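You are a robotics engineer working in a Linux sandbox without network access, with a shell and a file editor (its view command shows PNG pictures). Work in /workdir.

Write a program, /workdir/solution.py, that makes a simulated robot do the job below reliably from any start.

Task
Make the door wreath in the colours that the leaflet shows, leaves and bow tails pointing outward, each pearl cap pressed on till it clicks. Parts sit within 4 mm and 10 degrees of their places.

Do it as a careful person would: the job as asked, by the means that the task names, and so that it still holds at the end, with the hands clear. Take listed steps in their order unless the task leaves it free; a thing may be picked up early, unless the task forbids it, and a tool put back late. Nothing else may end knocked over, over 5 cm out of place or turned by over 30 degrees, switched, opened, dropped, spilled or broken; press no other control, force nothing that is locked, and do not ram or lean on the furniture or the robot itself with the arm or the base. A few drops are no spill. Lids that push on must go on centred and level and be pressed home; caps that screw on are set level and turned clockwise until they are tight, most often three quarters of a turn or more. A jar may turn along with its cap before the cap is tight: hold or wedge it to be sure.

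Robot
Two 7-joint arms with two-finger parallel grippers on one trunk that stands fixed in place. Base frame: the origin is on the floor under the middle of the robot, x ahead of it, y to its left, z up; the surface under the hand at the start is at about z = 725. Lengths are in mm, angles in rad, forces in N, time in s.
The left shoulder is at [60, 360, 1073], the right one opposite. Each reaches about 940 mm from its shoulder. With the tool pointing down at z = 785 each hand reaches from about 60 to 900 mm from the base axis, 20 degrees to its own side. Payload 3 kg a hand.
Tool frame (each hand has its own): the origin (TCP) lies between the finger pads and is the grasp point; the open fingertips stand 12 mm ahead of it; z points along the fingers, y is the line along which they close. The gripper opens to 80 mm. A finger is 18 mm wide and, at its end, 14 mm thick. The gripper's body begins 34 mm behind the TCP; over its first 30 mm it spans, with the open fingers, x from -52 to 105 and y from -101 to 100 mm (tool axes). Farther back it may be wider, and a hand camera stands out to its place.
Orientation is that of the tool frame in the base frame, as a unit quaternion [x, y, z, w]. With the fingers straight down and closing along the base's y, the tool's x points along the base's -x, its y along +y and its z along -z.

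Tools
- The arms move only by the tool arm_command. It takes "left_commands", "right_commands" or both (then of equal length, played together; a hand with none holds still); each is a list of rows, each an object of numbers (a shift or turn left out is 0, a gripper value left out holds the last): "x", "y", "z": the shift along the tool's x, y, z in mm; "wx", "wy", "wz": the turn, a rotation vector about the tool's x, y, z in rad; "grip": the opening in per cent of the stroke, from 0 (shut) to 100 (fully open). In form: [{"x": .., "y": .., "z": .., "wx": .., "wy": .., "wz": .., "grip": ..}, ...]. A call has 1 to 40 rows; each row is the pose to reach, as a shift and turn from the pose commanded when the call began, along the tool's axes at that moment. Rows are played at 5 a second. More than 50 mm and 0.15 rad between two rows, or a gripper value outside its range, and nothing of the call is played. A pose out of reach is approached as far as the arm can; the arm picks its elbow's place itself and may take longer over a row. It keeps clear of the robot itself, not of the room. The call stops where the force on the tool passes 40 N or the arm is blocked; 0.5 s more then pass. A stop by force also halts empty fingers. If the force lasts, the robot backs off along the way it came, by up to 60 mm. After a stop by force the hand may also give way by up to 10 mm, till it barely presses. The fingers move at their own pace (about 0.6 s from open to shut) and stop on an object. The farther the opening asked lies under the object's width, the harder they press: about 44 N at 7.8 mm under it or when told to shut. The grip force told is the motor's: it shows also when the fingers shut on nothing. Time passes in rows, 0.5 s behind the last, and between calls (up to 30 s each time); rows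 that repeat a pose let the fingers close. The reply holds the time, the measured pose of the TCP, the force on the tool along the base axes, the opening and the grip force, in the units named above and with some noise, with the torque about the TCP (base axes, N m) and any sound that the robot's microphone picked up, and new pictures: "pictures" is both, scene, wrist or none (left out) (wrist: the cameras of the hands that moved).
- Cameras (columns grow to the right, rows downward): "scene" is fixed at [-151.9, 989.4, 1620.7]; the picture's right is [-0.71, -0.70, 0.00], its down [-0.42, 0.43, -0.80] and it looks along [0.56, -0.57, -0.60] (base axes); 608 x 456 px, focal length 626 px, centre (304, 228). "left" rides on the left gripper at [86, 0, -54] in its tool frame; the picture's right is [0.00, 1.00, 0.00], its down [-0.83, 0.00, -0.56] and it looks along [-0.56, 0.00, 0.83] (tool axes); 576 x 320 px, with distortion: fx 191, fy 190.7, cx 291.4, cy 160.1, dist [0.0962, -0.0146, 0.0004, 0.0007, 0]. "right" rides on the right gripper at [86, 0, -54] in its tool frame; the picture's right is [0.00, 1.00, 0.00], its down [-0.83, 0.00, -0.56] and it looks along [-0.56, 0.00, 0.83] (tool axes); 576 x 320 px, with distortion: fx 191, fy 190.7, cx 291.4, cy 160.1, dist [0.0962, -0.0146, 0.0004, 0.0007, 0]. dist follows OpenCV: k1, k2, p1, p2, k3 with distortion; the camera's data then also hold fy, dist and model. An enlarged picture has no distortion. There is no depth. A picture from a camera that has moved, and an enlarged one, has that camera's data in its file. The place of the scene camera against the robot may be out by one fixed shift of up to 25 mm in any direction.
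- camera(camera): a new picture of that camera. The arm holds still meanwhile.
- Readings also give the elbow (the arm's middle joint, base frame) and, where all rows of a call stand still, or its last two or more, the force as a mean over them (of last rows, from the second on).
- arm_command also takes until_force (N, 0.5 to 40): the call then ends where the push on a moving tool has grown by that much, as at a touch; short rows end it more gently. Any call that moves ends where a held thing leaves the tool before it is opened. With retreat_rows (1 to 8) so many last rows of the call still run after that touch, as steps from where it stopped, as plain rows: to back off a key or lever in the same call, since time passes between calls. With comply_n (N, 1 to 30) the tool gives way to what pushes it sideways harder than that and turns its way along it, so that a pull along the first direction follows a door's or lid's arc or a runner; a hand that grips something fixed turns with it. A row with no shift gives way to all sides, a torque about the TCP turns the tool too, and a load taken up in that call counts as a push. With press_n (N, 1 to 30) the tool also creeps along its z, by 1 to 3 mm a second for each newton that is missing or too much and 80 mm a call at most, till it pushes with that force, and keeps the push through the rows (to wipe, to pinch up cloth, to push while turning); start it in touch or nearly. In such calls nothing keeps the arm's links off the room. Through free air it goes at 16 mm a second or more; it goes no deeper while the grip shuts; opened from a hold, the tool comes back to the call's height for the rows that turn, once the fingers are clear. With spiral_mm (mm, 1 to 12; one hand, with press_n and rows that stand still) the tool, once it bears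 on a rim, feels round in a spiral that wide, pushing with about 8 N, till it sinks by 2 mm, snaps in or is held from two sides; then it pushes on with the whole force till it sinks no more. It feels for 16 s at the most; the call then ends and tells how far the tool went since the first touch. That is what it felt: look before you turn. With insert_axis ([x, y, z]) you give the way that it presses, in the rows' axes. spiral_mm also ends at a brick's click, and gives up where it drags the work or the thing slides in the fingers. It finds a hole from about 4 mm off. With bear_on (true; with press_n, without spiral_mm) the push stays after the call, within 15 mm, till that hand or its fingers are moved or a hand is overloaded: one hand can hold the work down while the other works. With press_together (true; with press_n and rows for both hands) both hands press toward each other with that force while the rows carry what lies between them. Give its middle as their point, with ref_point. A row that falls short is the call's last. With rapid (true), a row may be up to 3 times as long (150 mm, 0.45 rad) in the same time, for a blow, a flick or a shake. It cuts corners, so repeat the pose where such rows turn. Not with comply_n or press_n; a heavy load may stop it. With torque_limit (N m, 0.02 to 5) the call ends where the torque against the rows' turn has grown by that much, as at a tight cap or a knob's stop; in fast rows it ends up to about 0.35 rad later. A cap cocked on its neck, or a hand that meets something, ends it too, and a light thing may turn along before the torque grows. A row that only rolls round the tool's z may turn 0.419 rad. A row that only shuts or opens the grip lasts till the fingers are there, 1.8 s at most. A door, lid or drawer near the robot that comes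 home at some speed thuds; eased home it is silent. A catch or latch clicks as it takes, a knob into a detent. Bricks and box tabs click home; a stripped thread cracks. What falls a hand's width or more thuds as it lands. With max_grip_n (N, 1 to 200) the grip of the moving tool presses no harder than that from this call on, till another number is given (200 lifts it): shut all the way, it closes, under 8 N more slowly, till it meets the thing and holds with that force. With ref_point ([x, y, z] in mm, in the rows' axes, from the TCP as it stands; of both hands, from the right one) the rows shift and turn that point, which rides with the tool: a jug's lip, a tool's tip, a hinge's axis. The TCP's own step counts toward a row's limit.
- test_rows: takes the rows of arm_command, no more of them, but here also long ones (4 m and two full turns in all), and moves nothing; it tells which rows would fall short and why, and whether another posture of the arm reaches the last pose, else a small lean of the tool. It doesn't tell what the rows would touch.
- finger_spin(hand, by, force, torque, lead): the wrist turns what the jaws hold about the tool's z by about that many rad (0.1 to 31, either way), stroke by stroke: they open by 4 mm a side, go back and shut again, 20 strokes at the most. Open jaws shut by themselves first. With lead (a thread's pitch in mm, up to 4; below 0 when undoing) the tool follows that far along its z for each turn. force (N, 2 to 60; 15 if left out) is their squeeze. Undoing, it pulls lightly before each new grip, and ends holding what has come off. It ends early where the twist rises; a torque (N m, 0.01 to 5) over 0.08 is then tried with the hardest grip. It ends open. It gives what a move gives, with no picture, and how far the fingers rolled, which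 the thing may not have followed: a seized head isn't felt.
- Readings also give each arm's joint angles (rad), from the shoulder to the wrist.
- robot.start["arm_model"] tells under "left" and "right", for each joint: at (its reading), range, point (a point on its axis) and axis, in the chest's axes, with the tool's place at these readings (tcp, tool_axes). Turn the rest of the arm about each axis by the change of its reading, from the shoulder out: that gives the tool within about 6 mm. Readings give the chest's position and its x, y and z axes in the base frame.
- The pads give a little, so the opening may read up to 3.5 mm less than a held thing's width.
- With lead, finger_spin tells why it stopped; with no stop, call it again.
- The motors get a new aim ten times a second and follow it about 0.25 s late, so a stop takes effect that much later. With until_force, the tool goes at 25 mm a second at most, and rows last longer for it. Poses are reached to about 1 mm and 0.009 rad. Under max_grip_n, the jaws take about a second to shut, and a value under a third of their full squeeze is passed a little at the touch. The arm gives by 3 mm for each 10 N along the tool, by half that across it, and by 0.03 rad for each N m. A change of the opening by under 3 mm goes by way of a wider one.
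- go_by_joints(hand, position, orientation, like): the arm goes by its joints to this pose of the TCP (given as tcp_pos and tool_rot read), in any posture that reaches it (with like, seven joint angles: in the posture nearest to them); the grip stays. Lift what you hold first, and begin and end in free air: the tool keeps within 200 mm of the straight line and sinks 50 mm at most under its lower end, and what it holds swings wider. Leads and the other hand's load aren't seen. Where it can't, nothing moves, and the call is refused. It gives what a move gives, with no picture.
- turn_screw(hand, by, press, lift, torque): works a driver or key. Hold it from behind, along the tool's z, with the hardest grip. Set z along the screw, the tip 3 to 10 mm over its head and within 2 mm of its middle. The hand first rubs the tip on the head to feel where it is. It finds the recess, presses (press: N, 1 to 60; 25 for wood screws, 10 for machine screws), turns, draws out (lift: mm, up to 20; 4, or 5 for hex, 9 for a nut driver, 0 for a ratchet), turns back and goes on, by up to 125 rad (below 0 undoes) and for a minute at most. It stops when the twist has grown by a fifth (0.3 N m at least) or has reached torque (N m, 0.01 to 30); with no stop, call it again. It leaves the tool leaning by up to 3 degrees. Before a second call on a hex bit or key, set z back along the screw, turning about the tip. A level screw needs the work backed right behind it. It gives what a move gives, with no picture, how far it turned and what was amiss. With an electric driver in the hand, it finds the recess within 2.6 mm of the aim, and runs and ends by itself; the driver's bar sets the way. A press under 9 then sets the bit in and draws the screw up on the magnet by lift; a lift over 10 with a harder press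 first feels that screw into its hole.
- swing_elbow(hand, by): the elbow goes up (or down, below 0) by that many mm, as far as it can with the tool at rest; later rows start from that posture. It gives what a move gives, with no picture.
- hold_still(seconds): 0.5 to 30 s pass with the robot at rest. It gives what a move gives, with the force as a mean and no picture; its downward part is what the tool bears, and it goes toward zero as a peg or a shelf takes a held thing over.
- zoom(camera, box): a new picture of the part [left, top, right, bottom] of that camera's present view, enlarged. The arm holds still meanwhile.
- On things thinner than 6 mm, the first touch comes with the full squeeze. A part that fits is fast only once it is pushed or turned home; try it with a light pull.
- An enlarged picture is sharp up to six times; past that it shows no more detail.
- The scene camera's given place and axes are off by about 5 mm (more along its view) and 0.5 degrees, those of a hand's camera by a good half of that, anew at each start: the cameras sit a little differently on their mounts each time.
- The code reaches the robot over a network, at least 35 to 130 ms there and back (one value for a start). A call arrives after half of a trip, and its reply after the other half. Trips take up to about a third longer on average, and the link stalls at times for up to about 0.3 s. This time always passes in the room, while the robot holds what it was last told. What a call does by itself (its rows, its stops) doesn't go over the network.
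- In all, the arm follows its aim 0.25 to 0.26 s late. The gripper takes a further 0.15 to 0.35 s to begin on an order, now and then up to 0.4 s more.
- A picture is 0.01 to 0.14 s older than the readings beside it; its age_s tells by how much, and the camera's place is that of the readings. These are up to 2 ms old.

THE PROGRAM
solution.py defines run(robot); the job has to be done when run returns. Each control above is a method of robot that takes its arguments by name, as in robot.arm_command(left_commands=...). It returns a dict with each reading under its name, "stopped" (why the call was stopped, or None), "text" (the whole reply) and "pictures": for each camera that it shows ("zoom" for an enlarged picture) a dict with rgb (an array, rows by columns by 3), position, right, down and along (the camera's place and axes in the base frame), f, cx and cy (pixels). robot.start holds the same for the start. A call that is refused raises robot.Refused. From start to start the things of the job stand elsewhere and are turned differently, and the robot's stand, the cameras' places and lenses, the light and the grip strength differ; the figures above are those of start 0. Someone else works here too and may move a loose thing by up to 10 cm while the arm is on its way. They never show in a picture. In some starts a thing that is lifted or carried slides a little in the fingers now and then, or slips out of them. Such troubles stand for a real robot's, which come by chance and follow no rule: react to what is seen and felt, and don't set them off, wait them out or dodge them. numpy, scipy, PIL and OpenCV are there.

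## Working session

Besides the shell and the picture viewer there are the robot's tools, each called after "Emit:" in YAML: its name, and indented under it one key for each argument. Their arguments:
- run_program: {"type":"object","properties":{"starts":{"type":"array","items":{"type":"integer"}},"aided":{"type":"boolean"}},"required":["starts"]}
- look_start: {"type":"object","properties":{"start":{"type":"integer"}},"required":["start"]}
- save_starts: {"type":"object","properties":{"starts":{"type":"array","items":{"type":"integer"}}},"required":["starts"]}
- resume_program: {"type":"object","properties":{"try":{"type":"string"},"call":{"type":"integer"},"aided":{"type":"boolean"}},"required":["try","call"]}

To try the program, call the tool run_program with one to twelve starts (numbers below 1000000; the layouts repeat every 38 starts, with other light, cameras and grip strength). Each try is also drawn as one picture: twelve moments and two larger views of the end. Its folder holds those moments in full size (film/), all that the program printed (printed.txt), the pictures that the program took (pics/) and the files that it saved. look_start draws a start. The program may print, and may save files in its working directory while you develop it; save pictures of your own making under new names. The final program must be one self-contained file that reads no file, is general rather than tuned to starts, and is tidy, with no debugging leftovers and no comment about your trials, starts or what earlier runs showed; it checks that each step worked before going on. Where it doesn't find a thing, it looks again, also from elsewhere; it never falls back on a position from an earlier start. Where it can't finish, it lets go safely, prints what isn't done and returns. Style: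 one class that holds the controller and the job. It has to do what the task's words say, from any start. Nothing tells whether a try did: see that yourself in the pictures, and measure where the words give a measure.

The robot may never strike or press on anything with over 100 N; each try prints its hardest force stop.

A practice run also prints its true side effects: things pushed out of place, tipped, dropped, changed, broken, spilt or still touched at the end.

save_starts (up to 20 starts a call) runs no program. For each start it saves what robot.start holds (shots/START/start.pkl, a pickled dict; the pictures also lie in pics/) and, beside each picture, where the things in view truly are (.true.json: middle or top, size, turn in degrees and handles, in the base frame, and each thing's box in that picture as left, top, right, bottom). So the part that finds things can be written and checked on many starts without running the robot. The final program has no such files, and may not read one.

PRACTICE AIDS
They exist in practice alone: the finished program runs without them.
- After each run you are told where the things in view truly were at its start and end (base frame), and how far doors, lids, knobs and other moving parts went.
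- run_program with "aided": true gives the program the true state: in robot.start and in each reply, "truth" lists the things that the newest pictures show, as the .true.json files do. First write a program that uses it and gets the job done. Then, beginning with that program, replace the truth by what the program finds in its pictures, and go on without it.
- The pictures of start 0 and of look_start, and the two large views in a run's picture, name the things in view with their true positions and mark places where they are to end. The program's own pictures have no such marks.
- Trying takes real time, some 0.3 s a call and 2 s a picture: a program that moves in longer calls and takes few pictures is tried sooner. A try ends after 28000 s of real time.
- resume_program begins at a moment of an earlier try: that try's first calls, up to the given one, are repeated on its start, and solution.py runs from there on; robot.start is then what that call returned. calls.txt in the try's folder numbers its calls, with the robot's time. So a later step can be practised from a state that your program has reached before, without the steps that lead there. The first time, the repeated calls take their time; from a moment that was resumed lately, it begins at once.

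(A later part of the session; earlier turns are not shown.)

```bash
cd /workdir; cat dev/src/a_head* dev/src/a_init* dev/src/b_motion*
```

```text
"""Assembles the door wreath that the leaflet shows.

The hand cameras survey the table and are calibrated on the ring. Each part is then located by
fitting its outline in close-up pictures, gripped, measured again in the hand, set into its place
under a force limit and checked. A part that no hand can take straight to its place is first put
down the right way up where both hands reach it.

Lengths are in mm, angles in degrees unless said otherwise, and poses are 4 x 4 matrices.
"""
from contextlib import suppress
from functools import cache
from types import SimpleNamespace as Record

import cv2
import numpy as np
from scipy import ndimage
from scipy.spatial import ConvexHull, cKDTree
from scipy.spatial.transform import Rotation

HANDS = {"left": 1, "right": -1}
TABLE = 725.0
BOARD = 8.0
CELL = 2.0
PLAY = 12.0
STANDOFF = 45.0
HOVER = 35.0
WRIST = 207.0
PATIENCE = 12
MAP_X = np.arange(220.0, 1180.0, CELL)
MAP_Y = np.arange(-760.0, 960.0, CELL)


def shift(x=0.0, y=0.0, z=0.0):
    """The pose for a shift; arrays give a stack of poses."""
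    steps = np.stack(np.broadcast_arrays(x, y, z), -1)
    pose = np.tile(np.eye(4), steps.shape[:-1] + (1, 1))
    pose[..., :3, 3] = steps
    return pose


def turn(axes, *degrees):
    """The pose for some turns about named axes; arrays give a stack of poses."""
    angles = np.stack(np.broadcast_arrays(*degrees), -1)
    pose = np.tile(np.eye(4), (angles.size // len(axes), 1, 1))
    pose[:, :3, :3] = Rotation.from_euler(axes, angles.reshape(-1, len(axes)), degrees=True).as_matrix()
    return pose.reshape(angles.shape[:-1] + (4, 4))


def twist(step):
    """The pose for a shift and a rotation vector (rad)."""
    pose = shift(*step[:3])
    pose[:3, :3] = Rotation.from_rotvec(step[3:]).as_matrix()
    return pose


def offset(start, end):
    """The shift and rotation vector (rad) from one pose to another, in the axes of the first."""
    step = np.linalg.inv(start) @ end
    return np.r_[step[:3, 3], Rotation.from_matrix(step[:3, :3]).as_rotvec()]


def place(pose, points):
    """Carries points by a pose or by a stack of poses."""
    return points @ np.swapaxes(pose[..., :3, :3], -1, -2) + pose[..., None, :3, 3]


def tilt(pose):
    """The angle between a pose's z and the vertical."""
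    return np.degrees(np.arccos(np.minimum(np.abs(pose[..., 2, 2]), 1.0)))


def grid(*ranges):
    """All combinations of some values, one to a row."""
    return np.stack(np.meshgrid(*ranges), -1).reshape(-1, len(ranges)).astype(float)


def block(width, depth, bottom, top):
    """The corners of a box round the z axis."""
    return grid([-width / 2, width / 2], [-depth / 2, depth / 2], [bottom, top])


def rounded(points, radius):
    """The convex body that surrounds the points at a distance."""
    ways = grid([-1, 0, 1], [-1, 0, 1], [-1, 0, 1])
    ways = ways / np.maximum(np.linalg.norm(ways, axis=1, keepdims=True), 1.0)
    cloud = (points[:, None] + radius * ways).reshape(-1, 3)
    return cloud[ConvexHull(cloud).vertices]


def lathe(*profile, sides=20):
    """Points on circles round the z axis, each given as (radius, height)."""
    angles = np.arange(sides) * 2 * np.pi / sides
    return np.array([(r * np.cos(a), r * np.sin(a), z) for r, z in profile for a in angles])


def blade(length, stations, widths, thickness, cup=0.0, bend=0.0):
    """A leaf or petal along y: a pad with round edges."""
    points = []
    for station, width in zip(stations, widths):
        inset = thickness / 2
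        along = min(station * length, length - inset)
        sag = cup * width ** 2 / 64 + bend * station ** 2
        points += [(side * max(width - inset, 0.1), along, sag) for side in (-1, 1)]
    return rounded(np.array(points), thickness / 2)


def tab(width, depth):
    """The chamfered tab under a part that goes into a socket."""
    return np.r_[block(width, depth, -9.6, 1), block(width - 2.6, depth - 2.6, -12, -11)]


def filled(pieces, step=2.0):
    """Points all over and inside some convex pieces."""
    points = list(pieces)
    for piece in pieces:
        cloud = grid(*[np.arange(low + 0.3, high, step) for low, high in zip(piece.min(0), piece.max(0))])
        faces = ConvexHull(piece).equations
        points.append(cloud[(cloud @ faces[:, :3].T + faces[:, 3]).max(1) < 0])
    return np.concatenate(points)


def spread_out(points, count):
    """Some of the points, as far from each other as can be."""
    chosen = [0]
    while len(chosen) < count:
        chosen.append(np.linalg.norm(points[:, None] - points[chosen], axis=2).min(1).argmax())
    return points[chosen]


def shape(pieces, middle, hollow=(), marks=(), **figures):
    """A part: convex pieces with z up and y outward as it sits on the wreath, and the figures for handling it.

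    marks: other outlines on it. rests: poses that it can be put down in, best first. seat: its height on the wreath.
    droop: how far it sags there. entry: how far over its seat it meets its socket or peg.
    sides: how many turns about z leave it the same. force: the grip. sway: how far it may turn in the fingers,
    about the tool's x and y.
    """
    solid = spread_out(np.concatenate(pieces), 60)
    corners = np.concatenate([solid, *hollow])
    pieces = pieces + list(hollow)
    points = filled(pieces)
    return Record(pieces=pieces, corners=corners, solid=np.arange(len(corners)) < len(solid), points=points,
                  tree=cKDTree(points), middle=np.array(middle, float), marks=list(marks),
                  radius=np.linalg.norm(corners - middle, axis=1).max(), **figures)


def grasps(form, azimuths, width, height, sideways, depths, slack=2.0):
    """Tool poses in a part's frame that grip it across its faces at some height and touch it nowhere else.

    Depths (best first) tell how far the fingertips reach past that height; slack is what may stand out of the faces.
    """
    pitches = np.r_[-180:-80:10, -80:80:5, 80:180:10]
    azimuth, pitch, side, rank = grid(azimuths, pitches, sideways, range(len(depths))).T
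    poses = shift(z=height) @ turn("ZY", azimuth, pitch) @ DOWN @ shift(side, 0, np.take(depths, rank.astype(int)) - 12)
    points = filled(form.pieces, min(slack + 1, 2))
    wide = {way: points[np.abs(points @ turn("z", way)[:3, 1]) > width / 2 + slack] for way in azimuths}
    seen = (place(np.linalg.inv(pose), wide[way]) for pose, way in zip(poses, azimuth))
    free = np.array([not ((np.abs(rest[:, 0]) < 10.2) & (rest[:, 2] < 13.2)).any() for rest in seen])
    costs = (side / 6) ** 2 + 0.15 * rank ** 2
    return Record(poses=poses[free], widths=np.full(free.sum(), width), costs=costs[free], height=height)


def leaf_shape():
    leaf = blade(38.1, (0, 0.15, 0.35, 0.55, 0.75, 0.9, 1), (2.7, 6.1, 8.4, 8.5, 6.9, 4.6, 2.2), 5.4)
    blades = [place(shift(2 * side, 5, 2.5) @ turn("ZX", -19.6 * side, 5.7), leaf) for side in (-1, 1)]
    form = shape([rounded(block(8.2, 8.1, 3, 15.2), 3), tab(10.2, 6.2)] + blades, (0, 13, 5),
                 rests=turn("x", [-22.6, -15, -8, 0]), seat=25.4, droop=7, entry=12.0, sides=1, force=40,
                 sway=(1, 6))
    form.grasps = grasps(form, range(0, 360, 90), 14.2, 9.1, (-11, -9, -6, -3, 0, 3, 6, 9, 11), (5.5, 3, 0.5), 0.1)
    return form


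def bow_shape():
    tail = [(-0.8, 7), (8.8, 7), (24.3, 39.9), (11.9, 46.1)]
    loop = [(9, 0.5), (22, 11.3), (25.6, 13.4), (28.7, 11.3), (30.1, 7.8), (30.9, 2.5)]
    tails = [np.array([(side * x, y, z) for x, y in tail for z in (0.9, 1.7)]) for side in (-1, 1)]
    loops = [np.array([(side * x, k * y, z) for x, y in loop for k in (-1, 1) for z in (0.7, 13)]) for side in (-1, 1)]
    form = shape([rounded(block(12.6, 10.7, 2.6, 15.0), 2.6), tab(14, 8)] + tails, (0, 6, 5), loops,
                 rests=turn("x", [0]), seat=25.8, droop=3, entry=12.0, sides=1, force=40, sway=(1, 6))
    form.grasps = grasps(form, (0, 180), 15.9, 8.8, range(-6, 7, 3), (4, 1.5, -1))
    return form


def blossom_shape():
    petal = blade(21.6, (0, 0.25, 0.45, 0.62, 0.78, 0.92, 1), (2.9, 8, 9.7, 9, 7.3, 4.3, 2), 4.7, -2.4, -3.3)
    petals = [place(turn("z", 60 * k) @ shift(0, 10, 1.1) @ turn("x", 45.7), petal) for k in range(6)]
    form = shape([lathe((11.4, 0), (11.4, 9.9))] + [np.maximum(points, [-99, -99, 0]) for points in petals], (0, 0, 8),
                 rests=turn("x", [0]), seat=13.8, droop=0, entry=17.7, sides=6, force=20, sway=(4, 6))
    form.grasps = grasps(form, range(30, 390, 60), 51.5, 14, [0], (9, 6))
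    return form


def pearl_shape():
    profile = (7.5, 0), (8.5, 2), (9.3, 4.5), (9.3, 7), (8.9, 10), (8.1, 13), (6.8, 15), (4.9, 16.6), (2, 18)
    marks = [(lathe((7.5, 0)), "face"), (lathe((4.1, -0.2)), "hole")]
    form = shape([lathe(*profile, sides=24)], (0, 0, 8), marks=marks,
                 rests=turn("y", [0, -10, -20, -80]), seat=24.9, droop=0, entry=6.6, sides=6, force=40, sway=(1, 0))
    form.grasps = grasps(form, range(0, 360, 30), 18.4, 7.5, (-4, 0, 4), (1.5, 4.5, -2))
    return form


def gripper_shape():
    """Points on the shut gripper, the way each goes as it opens, and how far each has to stay over things."""
    tip = np.r_[grid(np.linspace(-9, 9, 5), np.linspace(0, 14.5, 4), [11.6]),
                grid([-9, 9], np.linspace(0, 16, 4), [6, 0, -8]), grid([-10.5, 0, 10.5], [19, 27], [-22])]
    body = np.r_[grid([-21, 0, 21], np.linspace(-100, 100, 17), [-34]),
                 grid([-23, 23], np.linspace(-100, 100, 11), [-60, -95]),
                 grid([-30, -41, -52], [-20, -7, 7, 20], [-41]), grid([-52], [-20, 0, 20], [-60, -80]),
                 [(x, y, z) for x, z in ((90, -46), (100, -57), (110, -69), (72, -58), (92, -84), (50, -78))
                  for y in (-14, 0, 14)],
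                 lathe((48, -107), (55, -170), sides=10), grid([-20, 20], [-90], [-107, -135])]
    counts = len(tip), len(tip), len(body)
    return Record(points=np.r_[tip, tip * [1, -1, 1], body], margins=np.repeat([1.0, 1.0, 6.0], counts),
                  travel=np.repeat([[0, 0.5, 0], [0, -0.5, 0], [0, 0, 0]], counts, 0))


def finger_pieces(opening):
    """The convex pieces of the gripper that its camera sees."""
    half = opening / 2
    pad = grid([-9.5, 9.5], [half - 0.5, half + 16.5], [-7, 12])
    stem = np.r_[grid([-9.5, 9.5], [half + 2, half + 17], [-7]), grid([-11, 11], [half + 4, half + 28], [-23, -34])]
    return [pad, stem, pad * [1, -1, 1], stem * [1, -1, 1], block(44, 200, -45, -34)]


def fitting(step):
    """The pose on the ring of a socket or peg, counted from the bow's socket, with y outward."""
    return turn("z", step * 360 / 14) @ shift(0, 100, 0)


def holder(kind, step):
    """The socket or the length of peg that takes a part, as (convex piece, colour) in the ring's frame."""
    piece, colour = HOLDERS[kind]
    return place(fitting(step), piece), colour


def moved(pose, bodies):
    """Carries coloured pieces by a pose."""
    return [(place(pose, piece), colour) for piece, colour in bodies]


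def loose_part(colour, point, cloud, likeness):
    """A part that seems to lie at a point; its pose is known only once it has been looked at closely."""
    return Record(colour=colour, form=FORMS[colour], point=point, cloud=cloud, likeness=likeness, pose=None, moves=0)


DOWN = turn("y", 180)
MOUNT = shift(86.3, 0, -54.4) @ turn("YZ", -34.22, 90)
GRIPPER = gripper_shape()
GROUND = np.stack(np.meshgrid(MAP_X, MAP_Y, [TABLE], indexing="ij"), -1)[:, :, 0]
LEAFLET = Record(width=420.0, length=310.0, lean=30.0, depth=166.0)
HANGER = place(shift(0, -132), block(34, 30, 0, 4.5))
SOCKETS = (1, -1, 3, -3, 5, -5)
PEGS = (2, -2, 4, -4, 6, -6)
HANGER_STEP = 7
HUES = {"green": (95, 175, 0.28), "purple": (243, 305, 0.2), "pink": (315, 347.5, 0.26), "red": (348, 364, 0.36),
        "yellow": (32, 60, 0.72), "wood": (18, 50, 0.28)}
KINDS = {"green": "leaf", "red": "bow", "white": "pearl", "pink": "blossom", "yellow": "blossom", "purple": "blossom"}
LOOKS = [*KINDS, "face", "hole"]
REVERSAL = {"white": 0.5, "face": 1.0, "hole": 1.0}
HOLDERS = {"leaf": (block(16.3, 12.5, 14, 25.3), "green"), "bow": (block(21, 15, 14, 25.5), "red"),
           "blossom": (lathe((4.1, 14), (4.1, 24.5), (3.6, 25), sides=12), "white"),
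           "pearl": (lathe((3, 24), (3, 30.7), (2.2, 31.5), sides=12), "white")}
STEPS = {"leaf": SOCKETS, "blossom": PEGS, "pearl": PEGS, "bow": (0,)}
BARE_RING = [holder(kind, step) for kind in STEPS for step in STEPS[kind]]
FITTINGS = filled([piece for piece, _ in BARE_RING] + [HANGER])
SHAPES = {"leaf": leaf_shape(), "bow": bow_shape(), "blossom": blossom_shape(), "pearl": pearl_shape()}
FORMS = {colour: SHAPES[kind] for colour, kind in KINDS.items()}
LEANS = [(pitch, 0) for pitch in (0, -25, -55, 25, 90, -110, -165, 145)]
LEANS += [(pitch, side * roll) for pitch, roll in ((-15, 35), (20, 60), (20, 90), (0, 135)) for side in (-1, 1)]


class WreathMaker:
    """The robot's controller and the job."""

    def __init__(self, robot):
        self.robot = robot
        self.readings = dict(robot.start)
        self.snapped = False
        self.aims = {hand: self.tool(hand) for hand in HANDS}
        self.parked = dict.fromkeys(HANDS, False)
        self.held = None
        self.mount_errors = {hand: np.zeros(6) for hand in HANDS}
        self.white_balance = {}
        self.surveys, self.overviews, self.layers = 0, [], {}
        self.ring = self.leaflet = self.wall = None
        self.drawn, self.misses = np.zeros(3), 0
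        self.map_is_fresh = self.calibrated = self.ring_measured = self.checked = False
        self.loose, self.places, self.setbacks = [], [], []
        self.tabletop = np.zeros(GROUND.shape[:2], bool)
        self.boards = self.surroundings = self.heights = np.maximum(self.backdrop_heights(0), TABLE + 110)

    # ---- moving the arms ----

    def call(self, name, **arguments):
        """Calls a control, keeps its readings and reacts to what it heard or felt."""
        reply = getattr(self.robot, name)(**arguments)
        self.readings.update(reply)
        sounds = " ".join(line for line in reply["text"].splitlines() if line.startswith("heard"))
        self.snapped = (self.snapped or "snap" in sounds) and "pop" not in sounds
        if "pop" in sounds:
            self.doubt_pearls()
        if self.held and (self.opening(self.held.hand) < self.held.width / 2 or "left the tool" in reply["text"]):
            self.lose_hold()
        return reply

    def lose_hold(self):
        """Gives up a part that has slipped; if the fingers still have it by some edge, it is kept to be put back."""
        held, self.held, self.map_is_fresh = self.held, None, False
        self.aims[held.hand] = self.tool(held.hand)
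        self.call("hold_still", seconds=1.0)
        if self.opening(held.hand) > 1.5:
            held.width = self.opening(held.hand)
            self.held = held
        else:
            self.set_opening(held.hand, held.width)
        self.slide(held.hand, shift(z=STANDOFF) @ self.aims[held.hand], step=8)
        raise RuntimeError("it slipped in the fingers")

    def tool(self, hand):
< truncated lines 320-359 >
...((0, 7)), np.zeros(0)
        low, high = np.transpose(self.robot.start["arm_model"][hand]["range"]) + [[0.08], [-0.08]]
        low[3] = 0.52
        if seed is None:
            wrist = poses[:, :3, 3] - WRIST * poses[:, :3, 2] - self.shoulder(hand)
            heading = np.arctan2(wrist[:, 1], wrist[:, 0])
            azimuth = np.arctan2(-poses[:, 0, 1] - poses[:, 1, 0], poses[:, 1, 1] - poses[:, 0, 0])
            middle = (low[6] + high[6]) / 2
            joints = np.tile([0, 0.4, 0, 2, 0, 0.9, 0], (len(poses), 1))
            joints[:, 0] = -HANDS[hand] * heading
            joints[:, 6] = (HANDS[hand] * (azimuth - heading) - middle + np.pi) % (2 * np.pi) - np.pi + middle
        else:
            joints = np.broadcast_to(seed, (len(poses), 7))
        for iteration in range(36):
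            joints = np.clip(joints, low, high)
            reached, axes, points = self.arm_frames(hand, joints)
            spin = Rotation.from_matrix(poses[:, :3, :3] @ reached[:, :3, :3].transpose(0, 2, 1)).as_rotvec()
            error = np.c_[(poses - reached)[:, :3, 3] / 300, spin]
            miss = np.linalg.norm(error, axis=1)
            if miss.max() < 1e-4 and (seed is not None or iteration > 12):
                break
            jacobian = np.concatenate([np.cross(axes, reached[:, None, :3, 3] - points) / 300, axes], 2)
            damping = (0.2 * miss ** 2 + 1e-4)[:, None, None] * np.eye(6)
            inverse = jacobian @ np.linalg.inv(jacobian.transpose(0, 2, 1) @ jacobian + damping)
            relief = np.maximum(low + 0.4 - joints, 0) - np.maximum(joints - high + 0.4, 0)
            relief[:, 2:4] = joints[:, 2:4] * [-0.3, 0]
            relief *= iteration < 20 and seed is None
            error -= np.einsum("nji,nj->ni", jacobian, relief)
            step = np.einsum("nij,nj->ni", inverse, error) + relief
            joints = joints + step / np.maximum(1, np.abs(step).max(1, keepdims=True) / 0.4)
        room = np.minimum(joints - low, high - joints)
        strain = 4 * (np.maximum(0.45 - room, 0) ** 2).sum(1) + 0.2 * joints[:, 2] ** 2 + 0.05 * joints[:, 4] ** 2
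        return joints, np.where((miss < 1e-3) & (self.arm_room(reached, axes, points) > 8), strain, np.inf)

    def arm_room(self, poses, axes, points):
        """How far elbow, forearm and wrist stay from the walls, the leaflet and the things on the table."""
        ends = [points[:, joint] + side * 60 * axes[:, joint] for joint in (3, 5) for side in (-1, 1)]
        balls = np.stack(ends + [points[:, 2], poses[:, :3, 3] - WRIST * poses[:, :3, 2]], 1)
        room = [balls[..., 2] - TABLE - 22, -place(np.linalg.inv(self.wall_pose()), balls)[..., 0]]
        if self.leaflet is not None:
            room.append(LEAFLET.depth - place(np.linalg.inv(self.leaflet), balls)[..., 0])
            seen = place(np.linalg.inv(self.leaflet @ turn("y", LEAFLET.lean)), balls)
            beyond = [-seen[..., 0], np.abs(seen[..., 1]) - LEAFLET.width / 2, seen[..., 2] - LEAFLET.length]
            room.append(np.linalg.norm(np.maximum(beyond, 0), axis=0))
        return np.min(room, (0, 2)) - 65

    def wall_pose(self):
        """The wall at the table's right end, with x into it; until it is found, the nearest that it could be."""
        return shift(0, -500) @ turn("z", -90) if self.wall is None else self.wall

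    @staticmethod
    def cells(points):
        """The index of points in the maps of the table."""
        rows = np.clip(np.rint((points[..., 0] - MAP_X[0]) / CELL), 0, len(MAP_X) - 1)
        columns = np.clip(np.rint((points[..., 1] - MAP_Y[0]) / CELL), 0, len(MAP_Y) - 1)
        return rows.astype(int), columns.astype(int)

    def clearance(self, poses, openings, heights):
        """How far the gripper stays over a height map, for a stack of tool poses."""
        points = place(poses, GRIPPER.points + np.multiply.outer(openings, GRIPPER.travel))
        return (points[..., 2] - heights[self.cells(points)] - GRIPPER.margins).min(-1)

    def holds(self, hand):
        return self.held is not None and self.held.hand == hand

    def room_at(self, hand, joints):
        """For a stack of postures: where the tool is, the room round the gripper and its load, and round the arm."""
        poses, axes, points = self.arm_frames(hand, joints)
        room = self.clearance(poses, self.opening(hand), self.heights)
        if self.holds(hand):
            load = place(poses @ self.held.pose, self.held.part.form.corners)
            room = np.minimum(room, (load[..., 2] - self.heights[self.cells(load)]).min(1))
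        return Record(spots=poses[:, :3, 3], gripper=room, arm=self.arm_room(poses, axes, points))

    def leg_risk(self, hand, start, end, ends):
        """How much a joint move eats into the margins round things; these shrink toward the ends of a whole way.

        In a wide turn with the elbow folded, the arm may sink by 50 mm to get round itself.
        """
        change = np.abs(end - start).max()
        steps = np.linspace(0, 1, int(change / 0.025) + 8)[:, None]
        room = self.room_at(hand, start + steps * (end - start))
        away = np.linalg.norm(room.spots[:, None] - ends.spots, axis=2)
        needed = np.minimum(ends.gripper - 1 + 0.15 * away, 15).min(1)
        bulge = np.linalg.norm(room.spots - room.spots[0] - steps * (room.spots[-1] - room.spots[0]), axis=1).max()
        sinking = change > 1.5 and max(start[3], end[3]) > 2.6 and room.gripper.min() < 50
        return max((needed - room.gripper).max(), 2 * (min(*ends.arm, 8) - 4 - room.arm.min()), (bulge - 140) / 10,
                   float(sinking))

    def ways_out(self, hand, joints):
        """A few postures that are higher up and more in the open than a given one."""
        pose = self.arm_frames(hand, joints[None])[0][0]
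        inward = (self.shoulder(hand) + [450, 0, 0] - pose[:3, 3])[:2]
        span = max(np.linalg.norm(inward), 1.0)
        raised = [shift(*(inward * far / span), high) @ pose
                  for far, high in ((span / 4, 25), (15, 70), (90, 70), (40, 160))]
        return list(self.solve_arm(hand, np.array(raised + [pose @ shift(z=-70)]), joints)[0])

    def swing(self, hand, pose, joints):
        """One joint move; a short one that is refused is made along a straight line instead."""
        try:
            stopped = self.call("go_by_joints", hand=hand, position=pose[:3, 3].tolist(), like=joints.tolist(),
                                orientation=Rotation.from_matrix(pose[:3, :3]).as_quat().tolist())["stopped"]
        except self.robot.Refused:
            if np.abs(joints - self.joints(hand)).max() > 0.5:
                raise
            self.slide(hand, pose, step=10, until_force=10)
            stopped = np.linalg.norm(offset(self.tool(hand), pose)[:3]) > 4 and "it fell short"
        self.aims[hand] = self.tool(hand) if stopped else pose
        if stopped:
            raise RuntimeError(f"the {hand} arm was stopped: {stopped}")

    def route(self, hand, end, detour=False):
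        """The postures to pass on the simplest clear way to another, or on the least tight one; and its risk."""
        start = self.joints(hand)
        middle = np.r_[(start[0] + end[0]) / 2, 0, 0, 2.3, 0, 0.85, (start[6] + end[6]) / 2]
        stations = [start, end, middle] + self.ways_out(hand, start) + self.ways_out(hand, end)
        ends = self.room_at(hand, np.array([start, end]))
        risk = cache(lambda a, b: self.leg_risk(hand, stations[a], stations[b], ends))
        ways = [[0, *out, *via, *back, 1] for via in ([], [2])[detour:]
                for out in ([], [3], [4], [5], [6], [7]) for back in ([], [8], [9], [10], [11], [12])]
        best = np.inf, []
        for way in sorted(ways, key=len):
            if all(risk(*leg) < best[0] for leg in zip(way, way[1:])):
                best = max(risk(*leg) for leg in zip(way, way[1:])), way
            if best[0] == 0:
                break
        return [stations[index] for index in best[1][1:-1]], best[0]

    def travel(self, hand, pose, joints=None, alone=True):
        """Takes the tool to a pose by a clear way, the other arm being parked first."""
        for other in HANDS:
            if alone and other != hand and not self.parked[other]:
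                self.park(other)
        self.parked[hand] = False
        joints = self.solve_arm(hand, pose[None], joints)[0][0]
        for detour in (False, True):
            stations, risk = self.route(hand, joints, detour)
            if risk > 6:
                raise RuntimeError(f"no clear way for the {hand} arm")
            try:
                for posture in stations:
                    self.swing(hand, self.arm_frames(hand, posture[None])[0][0], posture)
                return self.swing(hand, pose, joints)
            except self.robot.Refused:
                if detour:
                    raise

    def park(self, hand):
        """Takes a hand up and to its own side."""
        self.travel(hand, shift(390, 80 + 400 * HANDS[hand], 1170) @ DOWN, alone=False)
        self.parked[hand] = True

    def slide(self, hand, pose, step=5.0, ease=1, **options):
        """Moves the tool along a short straight line, slowing down if eased; tells how far from the end it stopped."""
        way = offset(self.aims[hand], pose)
        count = int(np.clip(np.ceil(ease * max(np.linalg.norm(way[:3]) / step, np.linalg.norm(way[3:]) / 0.1)), 1, 38))
        shares = 1 - np.maximum(1 - np.arange(1, count + 3) / count, 0) ** ease
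        rows = [dict(zip(("x", "y", "z", "wx", "wy", "wz"), (way * share).tolist())) for share in shares]
        stopped = self.call("arm_command", **{hand + "_commands": rows}, **options)["stopped"]
        self.aims[hand] = self.tool(hand) if stopped else pose
        return np.linalg.norm(offset(self.aims[hand], pose)[:3])

    def push(self, hand, force, **options):
        """Presses straight down with a force, then takes the load off."""
        down = (-self.tool(hand)[2, :3]).tolist()
        self.call("arm_command", **{hand + "_commands": [{}] * 10}, press_n=force, insert_axis=down, **options)
        self.aims[hand] = self.tool(hand)
        self.settle()
        load = np.array(self.readings[hand + "_contact_force"])
        if load[2] > 3:
            self.slide(hand, shift(*(load * [0.15, 0.15, 0.43])) @ self.aims[hand])
        self.aims[hand] = self.tool(hand)

    def set_opening(self, hand, opening, **options):
        """Moves the fingers; tells why they were stopped, if they were."""
        rows = [{"grip": float(np.clip(opening / 0.8, 0, 100))}] * 3
        return self.call("arm_command", **{hand + "_commands": rows}, **options)["stopped"]

    # ---- pictures ----

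    def camera_pose(self, view):
        return view.mount @ twist(self.mount_errors[view.hand])

    def project(self, view, points):
        """Pixels and camera coordinates of points."""
        seen = place(np.linalg.inv(self.camera_pose(view)), points)
        flat = seen[..., :2] / np.maximum(seen[..., 2:], 1.0)
        if view.lens is not None:
            squared = np.minimum((flat ** 2).sum(-1, keepdims=True), 4.0)
            flat = flat * (1 + view.lens[0] * squared + view.lens[1] * squared ** 2)
        return flat * view.focus + view.centre, seen

    def make_view(self, hand, picture):
        """A picture with its lens, its camera's place on the hand, and what the fingers hide in it."""
        tool = self.tool(hand)
        mount = tool @ MOUNT
        mount[:3, :3] = Rotation.from_matrix(np.transpose([picture[k] for k in ("right", "down", "along")])).as_matrix()
        mount[:3, 3] = tool[:3, 3] + mount[:3, :3] @ MOUNT[:3, :3].T @ MOUNT[:3, 3]
        view = Record(hand=hand, rgb=np.asarray(picture["rgb"])[..., :3], mount=mount, tool=tool, scores={},
                      opening=self.opening(hand), lens=picture.get("dist"),
                      focus=np.array([picture["f"], picture.get("fy", picture["f"])]),
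                      centre=np.array([picture["cx"], picture["cy"]]) - 0.5)
        view.hidden = self.cover(view, self.held_bodies() if self.holds(hand) else [])
        return view

    def settle(self):
        self.call("hold_still", seconds=0.5)

    def wide_view(self, hand):
        self.settle()
        return self.make_view(hand, self.call("camera", camera=hand)["pictures"][hand])

    def close_view(self, hand, point, radius):
        """An enlarged picture of what lies within a radius of a point."""
        self.settle()
        wide = self.make_view(hand, self.robot.start["pictures"][hand])
        wide.mount = self.tool(hand) @ MOUNT
        size = np.array(wide.rgb.shape[1::-1], float)
        centre, seen = self.project(wide, point[None])
        stretch = np.linalg.norm(seen) / seen[0, 2] ** 2
        half = size / 2 * np.clip(radius * wide.focus[0] * stretch / (size[1] / 2), 1 / 6, 1)
        centre = np.clip(centre[0], half, size - half)
        reply = self.call("zoom", camera=hand, box=np.r_[centre - half, centre + half].tolist())
        return self.make_view(hand, reply["pictures"]["zoom"])

    def viewpoints(self, hand, point, distances):
        """Reachable, clear tool poses from which the camera sees a point past the fingers."""
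        eye = MOUNT[:3, 3]
        lean, roll, angle, distance = grid((-20, 0, 15, 30), range(0, 360, 30), np.radians([8, 24, 40]), distances).T
        poses = shift(*point) @ turn("ZYZ", self.bearing(hand, point), -lean, roll) @ DOWN
        poses = poses @ shift(distance * np.sin(angle), 0, -distance * np.cos(angle)) @ shift(*-eye)
        poses = poses[self.clearance(poses, 80, self.heights) > 20]
        joints, strain = self.solve_arm(hand, poses)
        rays = point - place(poses, eye[None])[:, 0]
        good = strain < 1.0
        return Record(poses=poses[good], joints=joints[good], strain=strain[good],
                      rays=rays[good] / np.linalg.norm(rays[good], axis=1, keepdims=True))

    def look(self, hand, point, radius, distances, earlier=(), along=(0, 0, -1)):
        """A close view of a point, taken along a direction but unlike some earlier views and not into the light."""
        spots = self.viewpoints(hand, point, distances)
        costs = spots.strain + 0.1 * np.abs(spots.joints - self.joints(hand)).max(1) + spots.poses[:, 2, 3] / 500
        costs += np.maximum(-spots.rays[:, 1], 0) - 2 * spots.rays @ along
        for view in earlier:
            costs += 8 * np.maximum(spots.rays @ view.ray - 0.72, 0) + 0.2 * spots.poses[:, :3, 0] @ view.tool[:3, 0]
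        for index in np.argsort(costs)[:8]:
            if self.route(hand, spots.joints[index])[1] == 0:
                with suppress(self.robot.Refused):
                    self.travel(hand, spots.poses[index], spots.joints[index])
                    view = self.close_view(hand, point, radius)
                    view.ray = spots.rays[index]
                    return view
        raise RuntimeError(f"the {hand} camera can't get a view of {point.round()}")
```

```bash
cd /workdir; cat dev/src/e_job.py | sed -n 1,290p
```

```text
    # ---- taking stock ----

    def survey(self):
        """Takes pictures of the whole table, each time from slightly different places, and maps them."""
        aside = (0, 55, 25)[self.surveys % 3]
        self.surveys += 1
        self.overviews = []
        for hand, lanes in (("left", (560, 330, 100)), ("right", (-100, -310))):
            for lane, y in enumerate(lanes):
                for x in (380, 570, 755)[::(-1) ** lane]:
                    self.travel(hand, shift(x, y + aside, 950) @ DOWN)
                    self.overviews.append(self.wide_view(hand))
        self.balance_colours()
        self.draw_layers()
        if self.leaflet is None or self.wall is None:
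            self.find_backdrop()
        ring = self.find_ring()
        if ring is None or self.leaflet is None:
            raise RuntimeError("the ring or the leaflet wasn't found")
        if not self.ring_measured or np.abs(offset(self.ring, ring) / [8, 8, 8, 1, 1, 0.1]).max() > 1:
            self.ring, self.ring_measured = ring, False
        self.take_stock()
        self.map_is_fresh = True

    def take_stock(self):
        """Lists the loose parts on the map and works out where the hands may go."""
        self.boards = self.board_heights()
        self.loose = []
        for colour in KINDS:
            found = self.loose_parts(colour)
            if colour == "white":
                seeds = place(self.ring @ fitting(np.arange(14)), np.array([[0, 10, 33]]))
                found += [loose_part(colour, seed[0], seed, 0.3) for seed in seeds]
            self.search_heights(colour, found)
            if colour == "white":
                found = [part for part in found if part.likeness > 0.3]
                found.sort(key=lambda part: 0.4 * len(self.setbacks_of(part)) - min(part.likeness, 1.3))
                found = found[:len(PEGS) - sum(spot.filled for spot in self.places if spot.colour == colour)]
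            self.loose += found
        sure = [part.point for part in self.loose if part.likeness >= 1]
        self.widen_tabletop(np.vstack([place(self.ring, lathe((120, 0))), *sure]))

    def widen_tabletop(self, things):
        """Takes the ground between the job's things as free table; the hands keep higher the farther they stray."""
        corners = np.r_[np.argwhere(self.tabletop), np.transpose(self.cells(things))][:, ::-1].astype(np.int32)
        self.tabletop = cv2.fillConvexPoly(self.tabletop.astype(np.uint8), cv2.convexHull(corners), 1) > 0
        unknown = np.clip(ndimage.distance_transform_edt(~self.tabletop) * CELL - 110, 0, 110)
        self.surroundings = np.maximum(self.backdrop_heights(5), TABLE + unknown)
        self.update_heights()

    def part_at(self, spot):
        """A part that may be lying at a place on the wreath, where the map wouldn't show it."""
        point = place(self.ring @ spot.seat, FORMS[spot.colour].middle[None])
        return loose_part(spot.colour, point[0], point, 0.3)

    def calibrate_cameras(self):
        """Finds the exact places of the hand cameras from pictures of the bare ring."""
        views = []
        for hand in sorted(HANDS, key=self.parked.get):
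            taken = []
            centre = self.ring[:3, 3] + [0, 0, 20]
            for distance in (200, 300, 200, 300):
                taken.append(self.look(hand, centre, 115, [distance - 20, distance + 20], taken))
            fittings = [(self.ring @ fitting(step))[:3, 3] + [0, 0, 20] for step in SOCKETS]
            for point in sorted(fittings, key=lambda point: np.linalg.norm(point - self.shoulder(hand)))[:3]:
                taken.append(self.look(hand, point, 65, (125, 145), taken[4:]))
            views += taken
        if self.calibrate(views) < 0.5:
            raise RuntimeError("the ring doesn't look as expected")
        self.calibrated = self.ring_measured = True
        self.draw_layers()
        self.fit_leaflet()
        self.take_stock()

    def measure_ring(self):
        """Fits the ring's pose to new pictures."""
        centre = self.ring[:3, 3] + [0, 0, 20]
        views = [self.look("left", centre, 125, (220, 300))]
        views.append(self.look("left", centre, 125, (220, 300), views))
        self.follow_ring(views, 9)
        self.ring_measured = True

    def follow_ring(self, views, reach=4):
        """Corrects the ring's pose by its sockets and pegs in some pictures, or else by all that is on it."""
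        fittings, seated = self.wreath_bodies()
        spread = [5, 5, 0, 0, 0, 2]
        fit = self.align(views, fittings, self.ring, spread, reach, moved(self.ring, seated))
        if fit.share < 0.5:
            fit = max(fit, self.align(views, fittings + seated, self.ring, spread, 10), key=lambda fit: fit.share)
        if fit.share < 0.4:
            self.map_is_fresh = self.ring_measured = False
            self.heights = np.maximum(self.heights, TABLE + 50)
            raise RuntimeError("the ring isn't where it was")
        self.ring = fit.pose

    def read_leaflet(self):
        """Lists the places to fill, in the leaflet's order and colours."""
        sheet = self.leaflet @ turn("y", LEAFLET.lean)
        panel = place(sheet, np.array([[0, 105, 55]]))[0]
        views, order = [], None
        while order is None:
            if len(views) == 3:
                raise RuntimeError("the leaflet's colours can't be made out")
            views.append(self.look("left", panel, 60, (240, 320), views, sheet[:3, 0]))
            order = self.blossom_order(views[-1])
        wanted = [("green", step) for step in SOCKETS] + [(order[abs(step) // 2 - 1], step) for step in PEGS]
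        wanted += [("white", step) for step in PEGS] + [("red", 0)]
        self.places = [Record(colour=colour, step=step, seat=fitting(step) @ shift(z=FORMS[colour].seat),
                              pose=None, filled=False, clicked=False) for colour, step in wanted]

    def handiest(self, point):
        """The hand for which a point is neither too far nor too near."""
        spans = {hand: np.linalg.norm((point - self.shoulder(hand))[:2]) for hand in HANDS}
        return min(HANDS, key=lambda hand: max(spans[hand], 1700 - 3 * spans[hand]) + 100 * self.parked[hand])

    def locate(self, part):
        """Measures a loose part's pose from two sides; tells whether it is there."""
        hand = self.handiest(part.point)
        views = [self.look(hand, part.point, part.form.radius + 16, (160, 220))]
        for _ in range(2):
            views.append(self.look(hand, part.point, part.form.radius + 16, (160, 220), views))
            for other in views[:-1]:
                fit = self.fit_part([other, views[-1]], part.colour, part.point)
                if fit and fit.share > (0.7 if part.colour == "white" else 0.55):
                    if any(spot.filled and spot.colour == part.colour and self.sits_at(spot, fit.pose)
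                           for spot in self.places):
                        return False
                    self.set_pose(part, fit.pose)
                    self.widen_tabletop(part.point[None])
                    part.views = [other, views[-1]]
                    return True
        return False

    def set_pose(self, part, pose):
        """Enters a loose part's pose in the map."""
        part.pose, part.cloud = pose, place(pose, part.form.points)
        part.point = place(pose, part.form.middle[None])[0]
        self.update_heights()

    @staticmethod
    def on_table(part):
        """Whether a part that has been measured reaches down to the table or a board."""
        return part.cloud[:, 2].min() < TABLE + BOARD + 3

    def resting_pose(self, spot):
        """The pose in which a part comes to rest in its place."""
        return self.ring @ spot.seat @ turn("x", -FORMS[spot.colour].droop)

    def sits_at(self, spot, pose):
        """Whether a pose is that of a part which sits well in its place; for a pearl cap, the click tells the rest."""
        error = np.linalg.inv(self.resting_pose(spot)) @ pose
        aside, high, lean = np.hypot(*error[:2, 3]), error[2, 3], np.degrees(np.arccos(min(error[2, 2], 1)))
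        if spot.colour == "white":
            return aside < 5 and -3 < high < 8 and lean < 35
        pitch = 360 / FORMS[spot.colour].sides
        yaw = (np.degrees(np.arctan2(error[1, 0], error[0, 0])) + pitch / 2) % pitch - pitch / 2
        return aside < 3 and abs(high) < 2.8 and lean < 6 and abs(yaw) < 8

    # ---- handling parts ----

    def pick(self, part, plan):
        """Takes a part and lifts it."""
        hand = plan.hand
        self.set_opening(hand, plan.width + PLAY)
        self.travel(hand, part.pose @ plan.grasp @ shift(z=-STANDOFF), plan.pick_joints)
        view = self.close_view(hand, part.point, part.form.radius + 10)
        bodies, screens = self.bodies(part.colour), self.screens(part.point)
        turning = 0 if part.colour == "white" else 3
        pose = self.align(part.views + [view], bodies, part.pose, [2, 2, 2] + [turning] * 3, 2.5, screens).pose
        part.pose = None
        if self.align([view], bodies, pose, [1, 1, 1, 1, 1, 1], 2, screens).share < 0.4:
            raise RuntimeError("it isn't where it was")
        tool = pose @ plan.grasp
        self.checked = False
        if self.slide(hand, tool, ease=2, until_force=5) > 3.2:
            self.withdraw(hand)
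            raise RuntimeError("the fingers met something on the way in")
        miss = offset(self.tool(hand), tool)
        stopped = all(self.set_opening(hand, 0, max_grip_n=part.form.force) for _ in range(2))
        width = self.opening(hand)
        if stopped or width < max(0.4 * plan.width, 3) or (plan.place and abs(width + 0.8 - plan.width) > 4):
            self.let_go(hand, plan.width + PLAY)
            raise RuntimeError(f"the grip is {width:.0f} mm wide")
        self.held = Record(hand=hand, part=part, pose=shift(miss[0], 0, miss[2]) @ np.linalg.inv(plan.grasp),
                           width=width, origin=tool, origin_joints=self.joints(hand))
        self.loose = [other for other in self.loose if other is not part]
        self.update_heights()
        self.lift(part.cloud)

    def lift(self, cloud):
        """Lifts the held part; one that reaches under the wreath's leaves or petals is drawn out first."""
        hand = self.held.hand
        outward = (cloud.mean(0) - self.ring[:3, 3]) * [1, 1, 0]
        beside = np.linalg.norm(outward) > 125
        if beside and any(cKDTree(cover[:, :2]).query(cloud[:, :2])[0].min() < 3 for cover in self.seated_clouds()):
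            self.slide(hand, shift(*25 * outward / np.linalg.norm(outward)) @ self.aims[hand], until_force=5)
        self.slide(hand, shift(z=STANDOFF) @ self.aims[hand], step=8)

    def withdraw(self, hand):
        self.slide(hand, self.aims[hand] @ shift(z=-STANDOFF), step=8)

    def let_go(self, hand, opening):
        """Opens the fingers and draws them back."""
        self.set_opening(hand, opening)
        self.withdraw(hand)

    def lay_down(self, play=PLAY - 2):
        """Leaves the held part loose where it is, opening the fingers by some play."""
        held, self.held = self.held, None
        self.loose.append(held.part)
        self.set_pose(held.part, self.tool(held.hand) @ held.pose)
        held.part.pose = None
        self.let_go(held.hand, held.width + play)

    def put_down(self, tool, joints, play=PLAY - 2):
        """Sets the held part on the table."""
        hand = self.held.hand
        self.travel(hand, shift(z=STANDOFF) @ tool, joints)
        if self.slide(hand, shift(z=7) @ tool, until_force=5) < 1:
            self.slide(hand, shift(z=-1) @ tool, step=1, until_force=3)
        self.lay_down(play)

    def measure_held(self):
        """Measures how the part sits in the fingers."""
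        held, form = self.held, self.held.part.form
        middle = place(self.tool(held.hand) @ held.pose, form.middle[None])[0]
        view = self.close_view(held.hand, middle, form.radius + 8)
        view.hidden = self.cover(view)
        pearl = held.part.colour == "white"
        spread, screens = [3, 0.4, 3, *form.sway, 1], self.screens(view.tool[:3, 3])
        fit = self.align([view], self.held_bodies(), view.tool, spread, 6, screens)
        if fit.share < 0.75:
            starts = [shift(x, 0, z) for x, z in ((4, -2), (-4, 2), (2, 4), (-2, -4))]
            starts += [] if pearl else [turn("y", pitch) for pitch in (-20, 20)]
            fits = [self.align([view], self.held_bodies(), view.tool @ start, spread, 4, screens) for start in starts]
            fit = max([fit] + fits, key=lambda fit: fit.share)
        if fit.share > (0.7 if pearl else 0.5):
            held.pose = np.linalg.inv(view.tool) @ fit.pose @ held.pose
        elif not pearl:
            raise RuntimeError("it can't be made out in the fingers")

    def insert(self, plan):
        """Takes the held part over its place, lines it up by sight, and lowers it by feel until it is home."""
        hand, form, spot = plan.hand, self.held.part.form, plan.place
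        seat = np.linalg.inv(self.ring) @ plan.target
        self.travel(hand, shift(z=HOVER) @ plan.target @ plan.grasp, plan.joints)
        for _ in range(3):
            self.measure_held()
            view = self.close_view(hand, (self.ring @ seat)[:3, 3], 65)
            self.follow_ring([view])
            if spot.colour == "white":
                self.check_blossom(view, spot.step)
            home = self.ring @ seat @ np.linalg.inv(self.held.pose)
            if self.clearance(home, plan.width, self.map_heights()) < -5:
                raise RuntimeError("it has slid too far in the fingers")
            self.snapped = False
            if self.slide(hand, shift(z=form.entry + 4) @ home, until_force=4) < 1:
                self.slide(hand, shift(z=-1.5) @ home, step=1.2, until_force=4)
                self.press_home(spot, home)
            if self.snapped or (self.tool(hand) - home)[2, 3] < 3.5:
                spot.pose, spot.clicked = np.linalg.inv(self.ring) @ plan.target @ turn("x", -form.droop), self.snapped
                if spot.colour == "white":
                    self.slide(hand, shift(z=1.2) @ self.aims[hand])
                return self.lay_down(6 if spot.colour == "white" else PLAY - 2)
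            self.slide(hand, shift(z=HOVER) @ home)
        spot.pose = spot.seat
        raise RuntimeError("it doesn't go in")

    def press_home(self, spot, home):
        """Pushes the held part down as long as it gives; where it sticks high up, it feels round for the way in."""
        hand, pearl, short = self.held.hand, spot.colour == "white", np.inf
        for _ in range(3):
            before, short = short, (self.tool(hand) - home)[2, 3]
            stuck = before - short < 0.7
            if self.snapped or (stuck and short < 3.5) or (not pearl and short < 1.5):
                return
            self.push(hand, 14 if pearl else 8, **({"spiral_mm": 4} if stuck else {}))

    def click_pearl(self, spot):
        """Presses a pearl cap that stands on its peg home with the shut fingertips."""
        yaw, lean = grid(range(0, 360, 30), (0, -15, 15)).T
        top = self.ring @ spot.seat @ shift(z=FORMS[spot.colour].corners[:, 2].max())
        hand, above, joints = self.reach_for(top @ turn("ZY", yaw, lean) @ DOWN @ shift(z=-22), 0, 0)
        tool = above @ shift(z=10)
        self.set_opening(hand, 0)
        self.travel(hand, shift(z=15) @ tool, joints)
        self.snapped = self.checked = False
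        self.slide(hand, shift(z=-1) @ tool, step=1.2, until_force=4)
        self.push(hand, 20)
        spot.clicked = self.snapped or (self.tool(hand) - tool)[2, 3] < 1.5
```

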